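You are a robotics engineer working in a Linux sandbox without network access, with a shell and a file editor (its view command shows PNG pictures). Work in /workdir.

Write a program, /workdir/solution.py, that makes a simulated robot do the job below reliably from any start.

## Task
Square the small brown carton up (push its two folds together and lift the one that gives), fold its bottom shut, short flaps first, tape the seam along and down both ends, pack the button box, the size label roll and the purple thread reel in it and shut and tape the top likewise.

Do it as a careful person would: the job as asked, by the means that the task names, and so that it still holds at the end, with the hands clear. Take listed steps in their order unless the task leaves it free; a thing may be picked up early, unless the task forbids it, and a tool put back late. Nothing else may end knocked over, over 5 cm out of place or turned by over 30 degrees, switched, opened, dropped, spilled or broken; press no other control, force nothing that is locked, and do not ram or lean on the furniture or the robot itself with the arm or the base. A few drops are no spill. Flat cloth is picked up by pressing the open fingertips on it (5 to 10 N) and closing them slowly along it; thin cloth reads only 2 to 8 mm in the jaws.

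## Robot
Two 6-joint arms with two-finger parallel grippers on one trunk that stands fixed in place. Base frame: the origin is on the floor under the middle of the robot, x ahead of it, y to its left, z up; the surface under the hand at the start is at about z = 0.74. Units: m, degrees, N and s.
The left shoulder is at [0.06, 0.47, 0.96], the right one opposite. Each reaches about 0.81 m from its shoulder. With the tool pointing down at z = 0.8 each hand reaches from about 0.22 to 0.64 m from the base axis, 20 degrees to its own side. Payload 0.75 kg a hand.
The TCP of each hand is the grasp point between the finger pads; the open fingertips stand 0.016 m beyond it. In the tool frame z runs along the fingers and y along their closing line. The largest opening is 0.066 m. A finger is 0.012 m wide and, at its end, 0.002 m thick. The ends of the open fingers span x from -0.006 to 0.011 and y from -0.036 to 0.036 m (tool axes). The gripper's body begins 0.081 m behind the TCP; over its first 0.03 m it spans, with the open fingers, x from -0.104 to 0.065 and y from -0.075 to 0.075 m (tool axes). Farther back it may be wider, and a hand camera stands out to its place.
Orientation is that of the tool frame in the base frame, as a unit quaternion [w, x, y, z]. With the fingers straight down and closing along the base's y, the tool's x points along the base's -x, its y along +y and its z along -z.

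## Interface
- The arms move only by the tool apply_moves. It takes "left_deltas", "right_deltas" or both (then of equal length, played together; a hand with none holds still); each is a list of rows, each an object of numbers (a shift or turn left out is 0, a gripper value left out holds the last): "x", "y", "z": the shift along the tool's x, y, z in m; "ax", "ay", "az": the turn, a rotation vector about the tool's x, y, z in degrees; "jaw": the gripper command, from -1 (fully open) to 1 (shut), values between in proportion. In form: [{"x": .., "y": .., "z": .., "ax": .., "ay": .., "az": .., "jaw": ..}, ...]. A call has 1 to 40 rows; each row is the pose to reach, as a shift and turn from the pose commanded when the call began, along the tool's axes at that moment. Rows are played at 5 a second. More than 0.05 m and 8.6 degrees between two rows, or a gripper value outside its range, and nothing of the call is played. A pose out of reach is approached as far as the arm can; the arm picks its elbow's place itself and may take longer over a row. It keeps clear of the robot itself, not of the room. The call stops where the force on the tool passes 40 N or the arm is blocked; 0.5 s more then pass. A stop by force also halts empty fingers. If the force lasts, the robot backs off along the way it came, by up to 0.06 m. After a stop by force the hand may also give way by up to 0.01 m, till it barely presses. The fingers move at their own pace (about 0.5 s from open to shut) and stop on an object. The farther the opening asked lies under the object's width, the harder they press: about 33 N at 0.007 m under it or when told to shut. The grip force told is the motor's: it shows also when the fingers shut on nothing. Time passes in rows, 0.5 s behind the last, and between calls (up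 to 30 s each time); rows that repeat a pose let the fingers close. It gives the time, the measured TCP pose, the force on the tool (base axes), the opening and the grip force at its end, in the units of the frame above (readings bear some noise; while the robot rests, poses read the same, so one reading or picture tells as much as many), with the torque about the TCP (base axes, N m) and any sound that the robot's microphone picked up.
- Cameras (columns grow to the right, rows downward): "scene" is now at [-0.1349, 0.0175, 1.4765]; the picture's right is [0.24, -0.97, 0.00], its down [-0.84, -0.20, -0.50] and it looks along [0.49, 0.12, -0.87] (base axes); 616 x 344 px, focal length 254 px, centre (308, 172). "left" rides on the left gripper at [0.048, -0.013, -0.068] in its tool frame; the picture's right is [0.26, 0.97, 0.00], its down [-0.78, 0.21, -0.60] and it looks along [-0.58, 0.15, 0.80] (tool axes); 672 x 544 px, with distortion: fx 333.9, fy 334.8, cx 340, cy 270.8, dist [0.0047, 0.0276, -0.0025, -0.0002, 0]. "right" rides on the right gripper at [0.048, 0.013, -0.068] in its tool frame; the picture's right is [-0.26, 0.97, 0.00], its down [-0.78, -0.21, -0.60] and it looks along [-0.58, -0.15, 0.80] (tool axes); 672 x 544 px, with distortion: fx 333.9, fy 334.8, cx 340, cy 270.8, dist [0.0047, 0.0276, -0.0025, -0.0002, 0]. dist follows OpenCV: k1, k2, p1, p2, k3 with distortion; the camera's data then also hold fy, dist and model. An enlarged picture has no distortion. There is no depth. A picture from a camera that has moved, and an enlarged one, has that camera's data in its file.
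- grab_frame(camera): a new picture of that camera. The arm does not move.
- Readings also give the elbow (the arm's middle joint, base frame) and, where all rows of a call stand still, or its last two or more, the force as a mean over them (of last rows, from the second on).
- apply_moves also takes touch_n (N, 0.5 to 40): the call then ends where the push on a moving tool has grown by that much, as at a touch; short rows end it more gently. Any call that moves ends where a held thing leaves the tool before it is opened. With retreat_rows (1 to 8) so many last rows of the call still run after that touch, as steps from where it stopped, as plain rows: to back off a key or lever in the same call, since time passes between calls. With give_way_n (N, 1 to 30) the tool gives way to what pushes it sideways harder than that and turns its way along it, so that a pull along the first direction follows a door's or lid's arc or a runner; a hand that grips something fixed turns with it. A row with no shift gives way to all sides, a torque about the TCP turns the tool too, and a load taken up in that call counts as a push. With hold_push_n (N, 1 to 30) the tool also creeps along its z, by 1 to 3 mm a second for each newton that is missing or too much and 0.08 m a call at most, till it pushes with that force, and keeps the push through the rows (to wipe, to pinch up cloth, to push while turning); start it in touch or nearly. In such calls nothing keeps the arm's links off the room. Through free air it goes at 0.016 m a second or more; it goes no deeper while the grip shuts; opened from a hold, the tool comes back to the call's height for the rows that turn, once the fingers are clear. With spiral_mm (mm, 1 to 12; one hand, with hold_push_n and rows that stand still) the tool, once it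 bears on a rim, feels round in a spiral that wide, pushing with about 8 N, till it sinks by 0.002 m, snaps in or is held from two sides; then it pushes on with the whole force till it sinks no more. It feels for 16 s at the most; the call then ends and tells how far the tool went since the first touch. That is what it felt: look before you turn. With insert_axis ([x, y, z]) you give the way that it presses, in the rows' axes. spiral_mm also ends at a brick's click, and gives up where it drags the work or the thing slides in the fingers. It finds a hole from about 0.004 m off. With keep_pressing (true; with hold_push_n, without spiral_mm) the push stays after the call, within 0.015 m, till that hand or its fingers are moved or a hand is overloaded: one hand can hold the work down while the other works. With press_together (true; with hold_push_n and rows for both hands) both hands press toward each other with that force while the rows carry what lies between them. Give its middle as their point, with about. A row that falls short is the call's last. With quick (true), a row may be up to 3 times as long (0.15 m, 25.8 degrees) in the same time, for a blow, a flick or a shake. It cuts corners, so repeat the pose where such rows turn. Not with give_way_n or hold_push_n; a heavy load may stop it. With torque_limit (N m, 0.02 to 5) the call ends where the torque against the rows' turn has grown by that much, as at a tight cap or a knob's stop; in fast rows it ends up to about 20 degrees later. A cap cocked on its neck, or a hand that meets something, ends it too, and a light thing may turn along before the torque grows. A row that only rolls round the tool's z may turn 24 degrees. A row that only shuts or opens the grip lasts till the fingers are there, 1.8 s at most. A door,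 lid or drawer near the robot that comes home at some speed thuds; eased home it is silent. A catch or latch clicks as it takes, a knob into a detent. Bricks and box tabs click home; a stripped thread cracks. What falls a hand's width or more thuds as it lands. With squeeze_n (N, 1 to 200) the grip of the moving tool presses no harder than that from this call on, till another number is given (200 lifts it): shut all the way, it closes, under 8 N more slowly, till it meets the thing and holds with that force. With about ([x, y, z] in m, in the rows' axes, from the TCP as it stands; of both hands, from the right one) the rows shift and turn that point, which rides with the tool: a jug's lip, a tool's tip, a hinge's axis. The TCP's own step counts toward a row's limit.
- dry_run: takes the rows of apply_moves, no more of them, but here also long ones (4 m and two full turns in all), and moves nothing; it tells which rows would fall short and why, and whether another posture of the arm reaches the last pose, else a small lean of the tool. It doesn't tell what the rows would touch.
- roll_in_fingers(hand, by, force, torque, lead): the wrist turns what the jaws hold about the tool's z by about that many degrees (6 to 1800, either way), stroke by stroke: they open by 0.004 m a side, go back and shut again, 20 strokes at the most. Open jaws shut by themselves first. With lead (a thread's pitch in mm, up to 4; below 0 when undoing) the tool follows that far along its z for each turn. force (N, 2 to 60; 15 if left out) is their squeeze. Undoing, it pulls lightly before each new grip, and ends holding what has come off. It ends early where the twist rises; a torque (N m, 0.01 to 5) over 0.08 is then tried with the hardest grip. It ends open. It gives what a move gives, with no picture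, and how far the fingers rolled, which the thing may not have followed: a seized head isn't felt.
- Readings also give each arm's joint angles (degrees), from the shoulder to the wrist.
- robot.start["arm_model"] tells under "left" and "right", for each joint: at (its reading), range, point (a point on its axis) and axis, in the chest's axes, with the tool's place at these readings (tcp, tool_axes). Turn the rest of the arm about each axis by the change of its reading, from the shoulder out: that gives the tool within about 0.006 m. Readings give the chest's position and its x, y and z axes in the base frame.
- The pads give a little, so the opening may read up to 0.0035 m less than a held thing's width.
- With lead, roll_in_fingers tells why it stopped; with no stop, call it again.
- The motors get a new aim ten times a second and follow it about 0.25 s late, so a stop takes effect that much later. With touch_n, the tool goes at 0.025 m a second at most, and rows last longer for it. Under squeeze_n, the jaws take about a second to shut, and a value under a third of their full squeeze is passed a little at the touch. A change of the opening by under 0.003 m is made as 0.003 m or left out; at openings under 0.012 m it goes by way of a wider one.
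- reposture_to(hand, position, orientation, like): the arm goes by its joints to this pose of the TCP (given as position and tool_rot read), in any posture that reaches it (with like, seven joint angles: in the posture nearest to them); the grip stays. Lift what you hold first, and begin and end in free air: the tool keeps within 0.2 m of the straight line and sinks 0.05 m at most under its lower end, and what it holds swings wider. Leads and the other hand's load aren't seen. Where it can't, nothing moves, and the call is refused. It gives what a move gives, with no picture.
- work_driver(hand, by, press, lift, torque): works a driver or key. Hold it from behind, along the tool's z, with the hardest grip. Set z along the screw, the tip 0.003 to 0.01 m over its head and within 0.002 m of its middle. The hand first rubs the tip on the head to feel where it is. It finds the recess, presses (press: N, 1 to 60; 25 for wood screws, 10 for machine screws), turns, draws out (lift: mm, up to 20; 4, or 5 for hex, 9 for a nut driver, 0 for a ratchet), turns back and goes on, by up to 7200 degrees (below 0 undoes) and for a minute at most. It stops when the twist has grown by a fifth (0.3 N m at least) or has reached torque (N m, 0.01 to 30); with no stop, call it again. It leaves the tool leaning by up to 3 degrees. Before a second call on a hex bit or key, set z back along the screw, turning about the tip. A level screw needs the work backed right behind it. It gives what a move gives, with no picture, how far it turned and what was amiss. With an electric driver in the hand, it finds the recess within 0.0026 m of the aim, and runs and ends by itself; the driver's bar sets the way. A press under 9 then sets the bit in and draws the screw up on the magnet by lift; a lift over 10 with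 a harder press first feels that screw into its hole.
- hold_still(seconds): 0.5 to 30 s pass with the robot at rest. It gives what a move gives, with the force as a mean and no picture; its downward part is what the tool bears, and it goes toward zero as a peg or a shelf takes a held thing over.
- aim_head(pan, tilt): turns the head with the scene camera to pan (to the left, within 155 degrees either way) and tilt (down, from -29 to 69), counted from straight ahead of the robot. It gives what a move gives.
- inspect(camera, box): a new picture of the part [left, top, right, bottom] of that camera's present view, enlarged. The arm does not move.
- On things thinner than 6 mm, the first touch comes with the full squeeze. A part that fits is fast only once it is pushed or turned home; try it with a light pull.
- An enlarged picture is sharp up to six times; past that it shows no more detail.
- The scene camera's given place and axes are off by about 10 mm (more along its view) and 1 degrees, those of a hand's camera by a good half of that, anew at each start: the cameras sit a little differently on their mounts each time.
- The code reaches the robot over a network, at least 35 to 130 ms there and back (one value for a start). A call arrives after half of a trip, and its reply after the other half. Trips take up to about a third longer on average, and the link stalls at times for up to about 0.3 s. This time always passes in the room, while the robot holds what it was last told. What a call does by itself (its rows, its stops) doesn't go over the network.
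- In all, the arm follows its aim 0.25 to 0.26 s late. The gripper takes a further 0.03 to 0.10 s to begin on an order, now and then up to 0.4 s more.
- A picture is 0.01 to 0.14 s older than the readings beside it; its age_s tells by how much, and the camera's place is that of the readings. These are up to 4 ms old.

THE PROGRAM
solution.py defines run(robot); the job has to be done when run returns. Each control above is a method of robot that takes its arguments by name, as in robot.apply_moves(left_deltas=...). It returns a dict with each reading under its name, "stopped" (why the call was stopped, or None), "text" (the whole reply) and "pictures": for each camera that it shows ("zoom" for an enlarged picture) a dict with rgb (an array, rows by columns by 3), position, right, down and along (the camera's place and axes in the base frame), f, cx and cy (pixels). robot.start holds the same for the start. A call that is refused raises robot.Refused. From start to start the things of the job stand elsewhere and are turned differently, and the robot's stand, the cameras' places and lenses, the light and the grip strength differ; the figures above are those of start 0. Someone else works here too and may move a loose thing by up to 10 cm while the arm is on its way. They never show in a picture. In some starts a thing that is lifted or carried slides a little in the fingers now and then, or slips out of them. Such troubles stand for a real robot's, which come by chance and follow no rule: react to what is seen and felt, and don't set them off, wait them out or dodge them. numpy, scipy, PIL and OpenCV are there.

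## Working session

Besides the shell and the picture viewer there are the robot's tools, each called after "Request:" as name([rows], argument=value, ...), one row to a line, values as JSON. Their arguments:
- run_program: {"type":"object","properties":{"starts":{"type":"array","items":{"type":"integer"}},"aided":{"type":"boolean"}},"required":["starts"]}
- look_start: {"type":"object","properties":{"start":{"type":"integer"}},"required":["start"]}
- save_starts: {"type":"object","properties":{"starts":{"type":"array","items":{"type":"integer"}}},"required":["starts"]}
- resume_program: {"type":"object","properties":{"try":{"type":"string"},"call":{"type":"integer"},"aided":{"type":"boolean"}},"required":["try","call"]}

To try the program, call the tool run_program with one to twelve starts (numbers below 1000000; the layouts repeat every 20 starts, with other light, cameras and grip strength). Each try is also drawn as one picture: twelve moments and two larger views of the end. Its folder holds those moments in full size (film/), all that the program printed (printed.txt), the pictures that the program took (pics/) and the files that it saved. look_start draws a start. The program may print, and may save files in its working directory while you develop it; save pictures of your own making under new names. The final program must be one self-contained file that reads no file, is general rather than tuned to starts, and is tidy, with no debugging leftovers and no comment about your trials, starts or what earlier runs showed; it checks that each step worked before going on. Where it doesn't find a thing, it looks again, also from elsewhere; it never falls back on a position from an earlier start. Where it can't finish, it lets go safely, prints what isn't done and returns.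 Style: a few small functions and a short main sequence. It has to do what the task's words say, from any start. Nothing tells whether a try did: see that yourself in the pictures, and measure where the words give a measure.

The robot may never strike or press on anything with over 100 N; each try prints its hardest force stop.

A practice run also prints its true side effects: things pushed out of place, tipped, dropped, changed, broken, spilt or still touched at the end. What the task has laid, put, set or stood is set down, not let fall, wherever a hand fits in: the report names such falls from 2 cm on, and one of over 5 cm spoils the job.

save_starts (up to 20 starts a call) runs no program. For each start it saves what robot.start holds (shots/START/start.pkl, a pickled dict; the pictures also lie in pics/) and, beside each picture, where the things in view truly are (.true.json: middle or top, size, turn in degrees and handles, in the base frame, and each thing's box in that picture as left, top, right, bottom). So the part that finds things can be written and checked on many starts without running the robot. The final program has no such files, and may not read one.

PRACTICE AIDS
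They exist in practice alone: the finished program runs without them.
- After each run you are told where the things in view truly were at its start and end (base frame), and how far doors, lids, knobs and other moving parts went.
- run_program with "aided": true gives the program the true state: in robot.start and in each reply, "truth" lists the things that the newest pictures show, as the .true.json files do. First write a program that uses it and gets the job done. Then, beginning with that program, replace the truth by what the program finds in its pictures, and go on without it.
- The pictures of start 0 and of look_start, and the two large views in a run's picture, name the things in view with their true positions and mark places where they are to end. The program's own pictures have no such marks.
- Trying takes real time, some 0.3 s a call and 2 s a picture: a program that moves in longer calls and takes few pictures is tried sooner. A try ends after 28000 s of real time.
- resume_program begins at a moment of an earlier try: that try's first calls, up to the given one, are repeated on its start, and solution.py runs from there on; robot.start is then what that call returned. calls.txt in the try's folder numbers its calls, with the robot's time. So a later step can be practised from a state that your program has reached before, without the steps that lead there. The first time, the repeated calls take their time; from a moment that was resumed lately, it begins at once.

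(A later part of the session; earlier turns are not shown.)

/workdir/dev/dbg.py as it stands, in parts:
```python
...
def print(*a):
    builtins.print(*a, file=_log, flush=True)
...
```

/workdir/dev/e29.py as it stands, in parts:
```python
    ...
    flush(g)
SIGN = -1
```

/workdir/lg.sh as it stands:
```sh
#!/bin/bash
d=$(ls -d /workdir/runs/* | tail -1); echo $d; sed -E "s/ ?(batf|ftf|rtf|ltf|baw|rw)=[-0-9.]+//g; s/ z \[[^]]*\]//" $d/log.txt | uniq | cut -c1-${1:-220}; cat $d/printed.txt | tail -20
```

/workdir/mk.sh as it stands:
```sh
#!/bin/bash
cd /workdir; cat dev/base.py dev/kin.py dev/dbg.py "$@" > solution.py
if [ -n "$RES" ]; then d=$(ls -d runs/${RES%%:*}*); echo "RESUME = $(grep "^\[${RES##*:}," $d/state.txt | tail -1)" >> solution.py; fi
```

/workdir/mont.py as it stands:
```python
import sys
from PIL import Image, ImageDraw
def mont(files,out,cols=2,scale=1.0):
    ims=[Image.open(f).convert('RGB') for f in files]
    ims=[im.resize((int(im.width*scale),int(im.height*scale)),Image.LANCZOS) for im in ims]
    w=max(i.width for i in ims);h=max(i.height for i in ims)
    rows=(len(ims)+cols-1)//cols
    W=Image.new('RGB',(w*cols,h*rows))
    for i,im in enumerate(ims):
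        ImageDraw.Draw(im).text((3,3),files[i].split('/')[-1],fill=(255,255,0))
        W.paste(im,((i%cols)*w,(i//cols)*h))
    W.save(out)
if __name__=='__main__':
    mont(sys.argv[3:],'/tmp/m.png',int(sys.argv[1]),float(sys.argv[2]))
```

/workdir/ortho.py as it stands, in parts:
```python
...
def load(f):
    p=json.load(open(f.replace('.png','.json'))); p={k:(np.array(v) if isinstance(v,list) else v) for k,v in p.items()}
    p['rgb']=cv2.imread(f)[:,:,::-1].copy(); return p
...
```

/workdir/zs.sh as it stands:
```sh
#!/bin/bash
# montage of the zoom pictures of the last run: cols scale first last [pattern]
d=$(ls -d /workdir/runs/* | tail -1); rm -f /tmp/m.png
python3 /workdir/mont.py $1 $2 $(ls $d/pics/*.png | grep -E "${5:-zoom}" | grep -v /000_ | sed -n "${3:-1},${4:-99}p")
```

```bash
cd /workdir && sed -i 's/^SIGN = -1/SIGN = 1/' dev/e29.py && RES=046:349 ./mk.sh dev/e29.py && python3 fake.py 046 349
```

```text
call +15 left rows 19: (9, 'limit [  48.   29.  100.  121.   35. -183.]') 10 [ 0.407 -0.038  0.943]
call +17 left rows 19: (0, 'limit [  40.   43.   87.  115.   64. -226.]') 19 [ 0.424 -0.039  0.969]
call +19 left rows 28: (0, 'limit [  42.   37.   71.   61.   50. -265.]') 28 [ 0.454 -0.069  0.82 ]
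call +21 left rows 12: (0, 'limit [  42.   58.   60.   70.   46. -278.]') 12 [ 0.469 -0.013  0.824]
call +23 left rows 5: (0, 'limit [  37.   50.   70.   70.   49. -282.]') 5 [ 0.469 -0.013  0.964]
ok 25 calls
```

Request:
resume_program(try="046_start6", call=349, aided=true)

```text
start 6: the program ran to its end; ended at 774 s after 25 calls; force stops 0; side effects: none; picture: runs/047_start6/film.png
truly, at the start (base frame, m): small brown carton middle [0.477, -0.115, 0.742], turned -90.0 degrees; button box middle [0.369, 0.05, 0.756], turned -152.0 degrees; small brown carton inside top [0.435, -0.115, 0.808], turned -90.0 degrees; size label roll middle [0.498, 0.131, 0.755], turned 73.0 degrees; purple thread reel middle [0.507, 0.04, 0.769], turned -40.0 degrees; small brown carton left bottom flap middle [0.4, -0.085, 0.748], turned to 0.0 degrees (shut 90.0, open 0.0); small brown carton front bottom flap middle [0.396, -0.115, 0.742], turned to 0.0 degrees (shut 90.0, open 0.0); small brown carton back bottom flap middle [0.396, -0.245, 0.75], turned to 0.0 degrees (shut 90.0, open 0.0); green thumb knob middle [0.449, 0.21, 0.757], turned -90.0 degrees; small brown carton left wall middle [0.477, -0.085, 0.748], turned to 2.0 degrees (shut 90.0, open 0.0); blue thumb knob middle [0.501, 0.21, 0.757], turned -90.0 degrees; tension spring middle [0.449, 0.26, 0.757], turned -90.0 degrees; small brown carton back wall middle [0.477, -0.245, 0.75], turned to 178.0 degrees (shut 90.0, open 0.0); tension spring middle [0.501, 0.26, 0.757], turned -90.0 degrees; yellow thumb knob middle [0.553, 0.21, 0.757], turned -90.0 degrees; spring peg board middle [0.527, 0.235, 0.747], turned -90.0 degrees
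truly, at the end (base frame, m): small brown carton middle [0.461, -0.207, 0.792], turned -152.0 degrees; button box middle [0.369, 0.05, 0.756], turned -152.0 degrees; size label roll middle [0.498, 0.131, 0.755], turned 73.0 degrees; purple thread reel middle [0.507, 0.04, 0.769], turned -40.0 degrees; small brown carton left top flap middle [0.513, -0.103, 0.869], turned to 0.0 degrees (shut 90.0, open 0.0); small brown carton right top flap middle [0.34, -0.193, 0.869], turned to -0.9 degrees (shut 90.0, open 0.0); small brown carton back top flap middle [0.393, -0.09, 0.871], turned to -1.3 degrees (shut 90.0, open 0.0); small brown carton front top flap middle [0.46, -0.205, 0.874], turned to 1.3 degrees (shut 90.0, open 0.0); small brown carton left wall middle [0.513, -0.105, 0.791], turned to 87.0 degrees (shut 90.0, open 0.0); small brown carton right wall middle [0.342, -0.194, 0.791], turned to 87.0 degrees (shut 90.0, open 0.0); small brown carton back wall middle [0.394, -0.092, 0.79], turned to 93.0 degrees (shut 90.0, open 0.0); small brown carton left bottom flap middle [0.485, -0.122, 0.748], turned to 91.0 degrees (shut 90.0, open 0.0); small brown carton right bottom flap middle [0.371, -0.178, 0.747], turned to 90.0 degrees (shut 90.0, open 0.0); small brown carton back bottom flap middle [0.409, -0.122, 0.742], turned to 88.9 degrees (shut 90.0, open 0.0); small brown carton front bottom flap middle [0.446, -0.179, 0.744], turned to 90.3 degrees (shut 90.0, open 0.0); green thumb knob middle [0.449, 0.21, 0.757], turned -90.0 degrees
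truly, parts that move: small brown carton left bottom flap turns from 90 (shut) to 0 (open) degrees: 0 at the start, 0 to 92.7 on the way, 91 at the end; small brown carton front bottom flap turns from 90 (shut) to 0 (open) degrees: 0 at the start, 0 to 90.4 on the way, 90.3 at the end; small brown carton back bottom flap turns from 90 (shut) to 0 (open) degrees: 0 at the start, 0 to 89.2 on the way, 88.9 at the end; small brown carton left wall turns from 90 (shut) to 0 (open) degrees: 2 at the start, 2 to 87.2 on the way, 87 at the end; small brown carton back wall turns from 90 (shut) to 0 (open) degrees: 178 at the start, 92.8 to 178 on the way, 93 at the end; small brown carton back top flap turns from 90 (shut) to 0 (open) degrees: 1.4 at the start, -2.6 to 1.4 on the way, -1.3 at the end; small brown carton front top flap turns from 90 (shut) to 0 (open) degrees: 1.9 at the start, 0.1 to 2 on the way, 1.3 at the end; small brown carton left top flap turns from 90 (shut) to 0 (open) degrees: 0 at the start, 0 to 0 on the way, 0 at the end
```

```bash
cd /workdir; ./lg.sh 200 | sed 's/;.*//' | grep -v 'branch\|^-*1 '; ./zs.sh 4 0.45
```

```text
/workdir/runs/047_start6
     carton [0.343, -0.217, 0.854] yaw -19.0 tilt 90
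#360 squeeze |L 305 -86 834 e -11 2 3 F -16 25 11 w66 q 67 38 98 6 -12 -4 |R 435 -247 829 e 19 -27 -5 F 15 -11 -3 w66 r -1 0 -3 q 9 39 97 -123 -75 45
     carton [0.34, -0.229, 0.854] yaw -19.0 tilt 90
STOP short
#362 lift |L 304 -80 893 e 0 0 0 F -7 4 -8 w66 q 66 30 97 25 0 -24 |R 430 -240 923 e 0 0 0 F 15 -7 -1 w66 q 10 26 98 -124 -80 55
    left hand out of reach, approached as far as the arm can: row 10 (row 10: the arm can't take that pose from this posture
     carton [0.335, -0.216, 0.938] yaw -18.0 tilt 99
STOP short
#364 roll |L 307 -78 892 e 0 0 0 F -8 8 -7 w66 q 66 30 97 26 0 -25 |R 429 -237 934 e 0 0 0 F 13 -10 0 w66 q 10 23 102 -121 -75 58
    left hand out of reach, approached as far as the arm can: row 1 (row 1: the arm can't take that pose from this posture
     carton [0.337, -0.21, 0.946] yaw -17.0 tilt 102
STOP stopped in row 10 (right hand): the arm was blocked (hand on something outside)
#366 roll |L 376 -46 908 e 0 0 0 F 5 -6 -8 w66 q 53 34 104 -29 -38 -26 |R 434 -239 967 e 0 0 0 F -6 0 -1 w66 q 8 13 120 -92 -65 -1
     carton [0.369, -0.201, 0.915] yaw -35.0 tilt 70
#368 down |L 479 -49 826 e 24 19 14 F -8 16 7 w66 r -1 0 3 q 40 57 61 -108 -45 -100 |R 412 -243 818 e 9 -14 2 F -5 -8 5 w66 q 10 29 123 -93 -53 -145
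     carton [0.474, -0.206, 0.793] yaw -156.0 tilt 90
#370 free |L 463 -16 814 e -6 -4 -2 F 10 -10 -7 w66 q 37 54 70 -105 -48 -108 |R 392 -285 819 e 5 0 -2 F 6 2 -7 w66 q 3 27 127 -99 -57 -149
     carton [0.461, -0.207, 0.792] yaw -152.0 tilt 91
```

View /tmp/m.png

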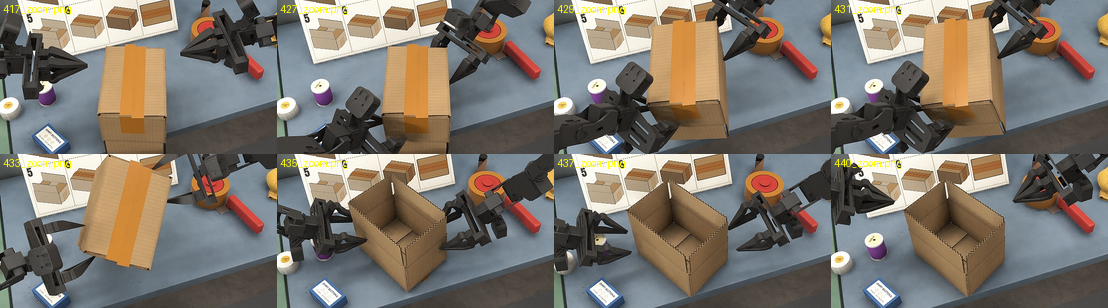

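```bash
cd /workdir
python3 - <<'EOF'
import json,glob
for s in range(20):
    T={}
    for f in glob.glob('shots/%d/pics/*.true.json'%s):
        for t in json.load(open(f))['things']: T[t['name']]=t
    f=lambda n,y=False: ('%4d %4d'%(T[n]['centre'][0]*1000,T[n]['centre'][1]*1000)+(' %4d'%T[n]['yaw'] if y else '')) if n in T else '   -    -'
    print('%2d'%s,'c',f('small brown carton',1),'|gun',f('red tape gun',1),'|box',f('button box',1),'|lab',f('size label roll'),'|reel',f('purple thread reel'),'|leaf',f('carton leaflet'),'|knob',f('green thumb knob'))
EOF
cat ortho.py | head -40
```

```text
 0 c  434 -113 -102 |gun  489 -436   -6 |box  364  104   82 |lab  465   52 |reel  444  179 |leaf    -    - |knob  399  260
 1 c  378 -118  -87 |gun    -    - |box  283   24   83 |lab  378   90 |reel  532  101 |leaf  610 -165 |knob  349  210
 2 c  354  -58  -89 |gun    -    - |box  325  137  -84 |lab  445   86 |reel  485  166 |leaf  641  -63 |knob  349  310
 3 c  347 -129 -100 |gun    -    - |box  437  130   27 |lab  311   56 |reel  454   20 |leaf    -    - |knob  349  210
 4 c  355 -106  -96 |gun    -    - |box  285   63  -98 |lab  390   70 |reel  518   94 |leaf    -    - |knob  349  210
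 5 c  392 -161  -92 |gun    -    - |box  299   -1  -90 |lab  407   67 |reel  492   35 |leaf  636 -160 |knob  349  210
 6 c  477 -115  -90 |gun    -    - |box  369   50 -152 |lab  498  131 |reel  507   40 |leaf    -    - |knob  449  210
 7 c  427   35  -90 |gun    -    - |box  323  178  143 |lab  447  230 |reel  593  256 |leaf    -    - |knob  399  360
 8 c  353 -155  -84 |gun    -    - |box  515  116   68 |lab  369   71 |reel  497   21 |leaf    -    - |knob  349  210
 9 c  392   -7  -91 |gun    -    - |box  338  154 -165 |lab  476  189 |reel  550  195 |leaf    -    - |knob  399  310
10 c  377 -115  -90 |gun    -    - |box  303  113  119 |lab  464   99 |reel  543   99 |leaf    -    - |knob  349  210
11 c  477  -15  -90 |gun    -    - |box  450  182 -127 |lab  542  146 |reel  683  195 |leaf    -    - |knob  449  310
12 c  387 -248  -98 |gun  462 -558    5 |box  328   20 -165 |lab  367  -63 |reel  520  -57 |leaf    -    - |knob  399  110
13 c  361 -241  -73 |gun    -    - |box  572    3  -18 |lab  294  -40 |reel  391  -43 |leaf    -    - |knob  349  110
14 c  404 -177 -103 |gun    -    - |box  343   44  -17 |lab  458   54 |reel  453  -20 |leaf    -    - |knob  399  160
15 c  343 -106 -102 |gun    -    - |box  306   78   87 |lab  432   63 |reel  486  164 |leaf    -    - |knob  349  260
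16 c  361 -126  -87 |gun    -    - |box  302  139 -161 |lab  324   35 |reel  397   42 |leaf    -    - |knob  349  210
17 c  471  -98 -100 |gun    -    - |box  361   68  -80 |lab  539   69 |reel  444   61 |leaf    -    - |knob  399  210
18 c  418  -84  -91 |gun  456 -430   15 |box  326  103  -91 |lab  444   68 |reel  444  143 |leaf    -    - |knob  399  260
19 c  477  -15  -90 |gun    -    - |box  383  146   47 |lab  491  146 |reel  589  133 |leaf    -    - |knob  449  310
import json,numpy as np,cv2,sys
def load(f):
    p=json.load(open(f.replace('.png','.json'))); p={k:(np.array(v) if isinstance(v,list) else v) for k,v in p.items()}
    p['rgb']=cv2.imread(f)[:,:,::-1].copy(); return p
def proj(p,P):
    d=P-p['position']; z=d@p['along']; x=d@p['right']/z; y=d@p['down']/z
    if 'dist' in p and p['dist'] is not None:
        k1,k2,p1,p2,k3=p['dist']; r=x*x+y*y; s=1+k1*r+k2*r*r+k3*r**3
        x,y=x*s+2*p1*x*y+p2*(r+2*x*x),y*s+p1*(r+2*y*y)+2*p2*x*y
    return p['cx']+p['f']*x,p['cy']+p.get('fy',p['f'])*y
def ortho(p,x0,x1,y0,y1,z,res=0.0005,grid=0.02):
    xs=np.arange(x1,x0,-res);ys=np.arange(y1,y0,-res)
    P=np.stack(np.broadcast_arrays(xs[:,None],ys[None],z),-1)
    u,v=proj(p,P); im=cv2.remap(p['rgb'],u.astype('f4'),v.astype('f4'),cv2.INTER_CUBIC)
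    if grid:
        for x in np.arange(np.ceil(x0/grid)*grid,x1,grid):
            r=int((x1-x)/res); im[r:r+1,::3]=(255,255,0); cv2.putText(im,'%.2f'%x,(0,r),0,0.35,(255,255,255))
        for y in np.arange(np.ceil(y0/grid)*grid,y1,grid):
            c=int((y1-y)/res); im[::3,c:c+1]=(255,255,0); cv2.putText(im,'%.2f'%y,(c-15,10),0,0.35,(255,255,255))
    return im
```

```bash
cd /workdir && grep -l dry_run dev/*.py; grep -h -B6 -A6 dry_run dev/*.py | head -60; grep -h -i "body" runs/*/log.txt runs/*/printed.txt | head -5 | cut -c1-400
```

```text
dev/e6.py
def run(robot):
    g = Rig(robot)
    g.call('aim_head', pan=-20, tilt=50)
    c = np.array([0.378, -0.118, 0.74]); u = rot(Z, -87) @ X; v = np.cross(Z, u)
    def ok(p, R):
        a = g.R; row = dict(zip(('x', 'y', 'z', 'ax', 'ay', 'az'), map(float, (*(a.R.T @ (p - a.p)), *turn_between(a.R, R)))))
        return g.call('dry_run', right_deltas=[row])['text']
    g.jump(g.R, [0.35, -0.2, 0.95], DOWN)
    for R, p in ((DOWN, [0.15, -0.2, 0.76]), (DOWN, [0.15, -0.2, 0.70]), (rot(Z, 90) @ DOWN, [0.15, -0.2, 0.74])):
        g.jump(g.R, [0.33, -0.2, 0.95], R)
        a = g.R
        rows = [dict(zip('xyz', map(float, a.R.T @ (np.array(q) - a.p)))) for q in ([0.33, -0.2, p[2]], p)]
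        print(g.call('dry_run', right_deltas=rows)['text'][:330])
        rows = [dict(zip('xyz', map(float, a.R.T @ (np.array(q) - a.p)))) for q in ([0.12, -0.2, 0.95], [0.12, -0.2, 0.7])]
        print(g.call('dry_run', right_deltas=rows)['text'][:330])
    RL = rot(v, -30) @ lean(v, 18, v); print(RL[:, 2]); RR = lean(-u, 33, -u)
    tl = tcp(c - 0.015*u - 0.114*v + 0.033*RL[:, 1], RL); tr = tcp(c + 0.237*u, RR)
    g.jump(g.R, tr + 0.1*Z, RR); g.jump(g.L, tl + 0.1*Z, RL)
    g.play({g.L: [(tl + 0.03*Z - 0.012*v, RL, -1)], g.R: [(tr + 0.025*Z, RR, 1)]}); show(g, q=True)
    for a in (g.L, g.R):
        r = g.move(a, a.p - 0.04*Z, step=0.003, touch_n=12)
    left hand out of reach, approached as far as the arm can: row 1 (row 1: the arm would meet the robot's body; short by 0.02 m and 0.0 degrees)
right hand would fall short: row 2 (row 2: the arm would meet the robot's body; short by 0.089 m and 0.0 degrees; no clear posture reaches the last pose from here)
right hand would fall short: row 2 (row 2: the arm would meet the robot's body; short by 0.155 m and 0.0 degrees; no clear posture reaches the last pose from here)
right hand would fall short: row 2 (row 2: the arm would meet the robot's body; short by 0.094 m and 0.0 degrees; no clear posture reaches the last pose from here)
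right hand would fall short: row 2 (row 2: the arm would meet the robot's body; short by 0.155 m and 0.0 degrees; no clear posture reaches the last pose from here)
```

```bash
cd /workdir && ls && ls dev
```

```text
dev
fake.py
heard.py
lg.sh
mk.sh
mont.py
ortho.py
pics
runs
shots
solution.py
start0
zs.sh
base.py
dbg.py
e1.py
e10.py
e11.py
e12.py
e13.py
e14.py
e15.py
e16.py
e17.py
e18.py
e19.py
e2.py
e20.py
e21.py
e22.py
e23.py
e24.py
e25.py
e26.py
e27.py
e28.py
e29.py
e3.py
e30.py
e4.py
e5.py
e6.py
e7.py
e8.py
e9.py
kin.py
```

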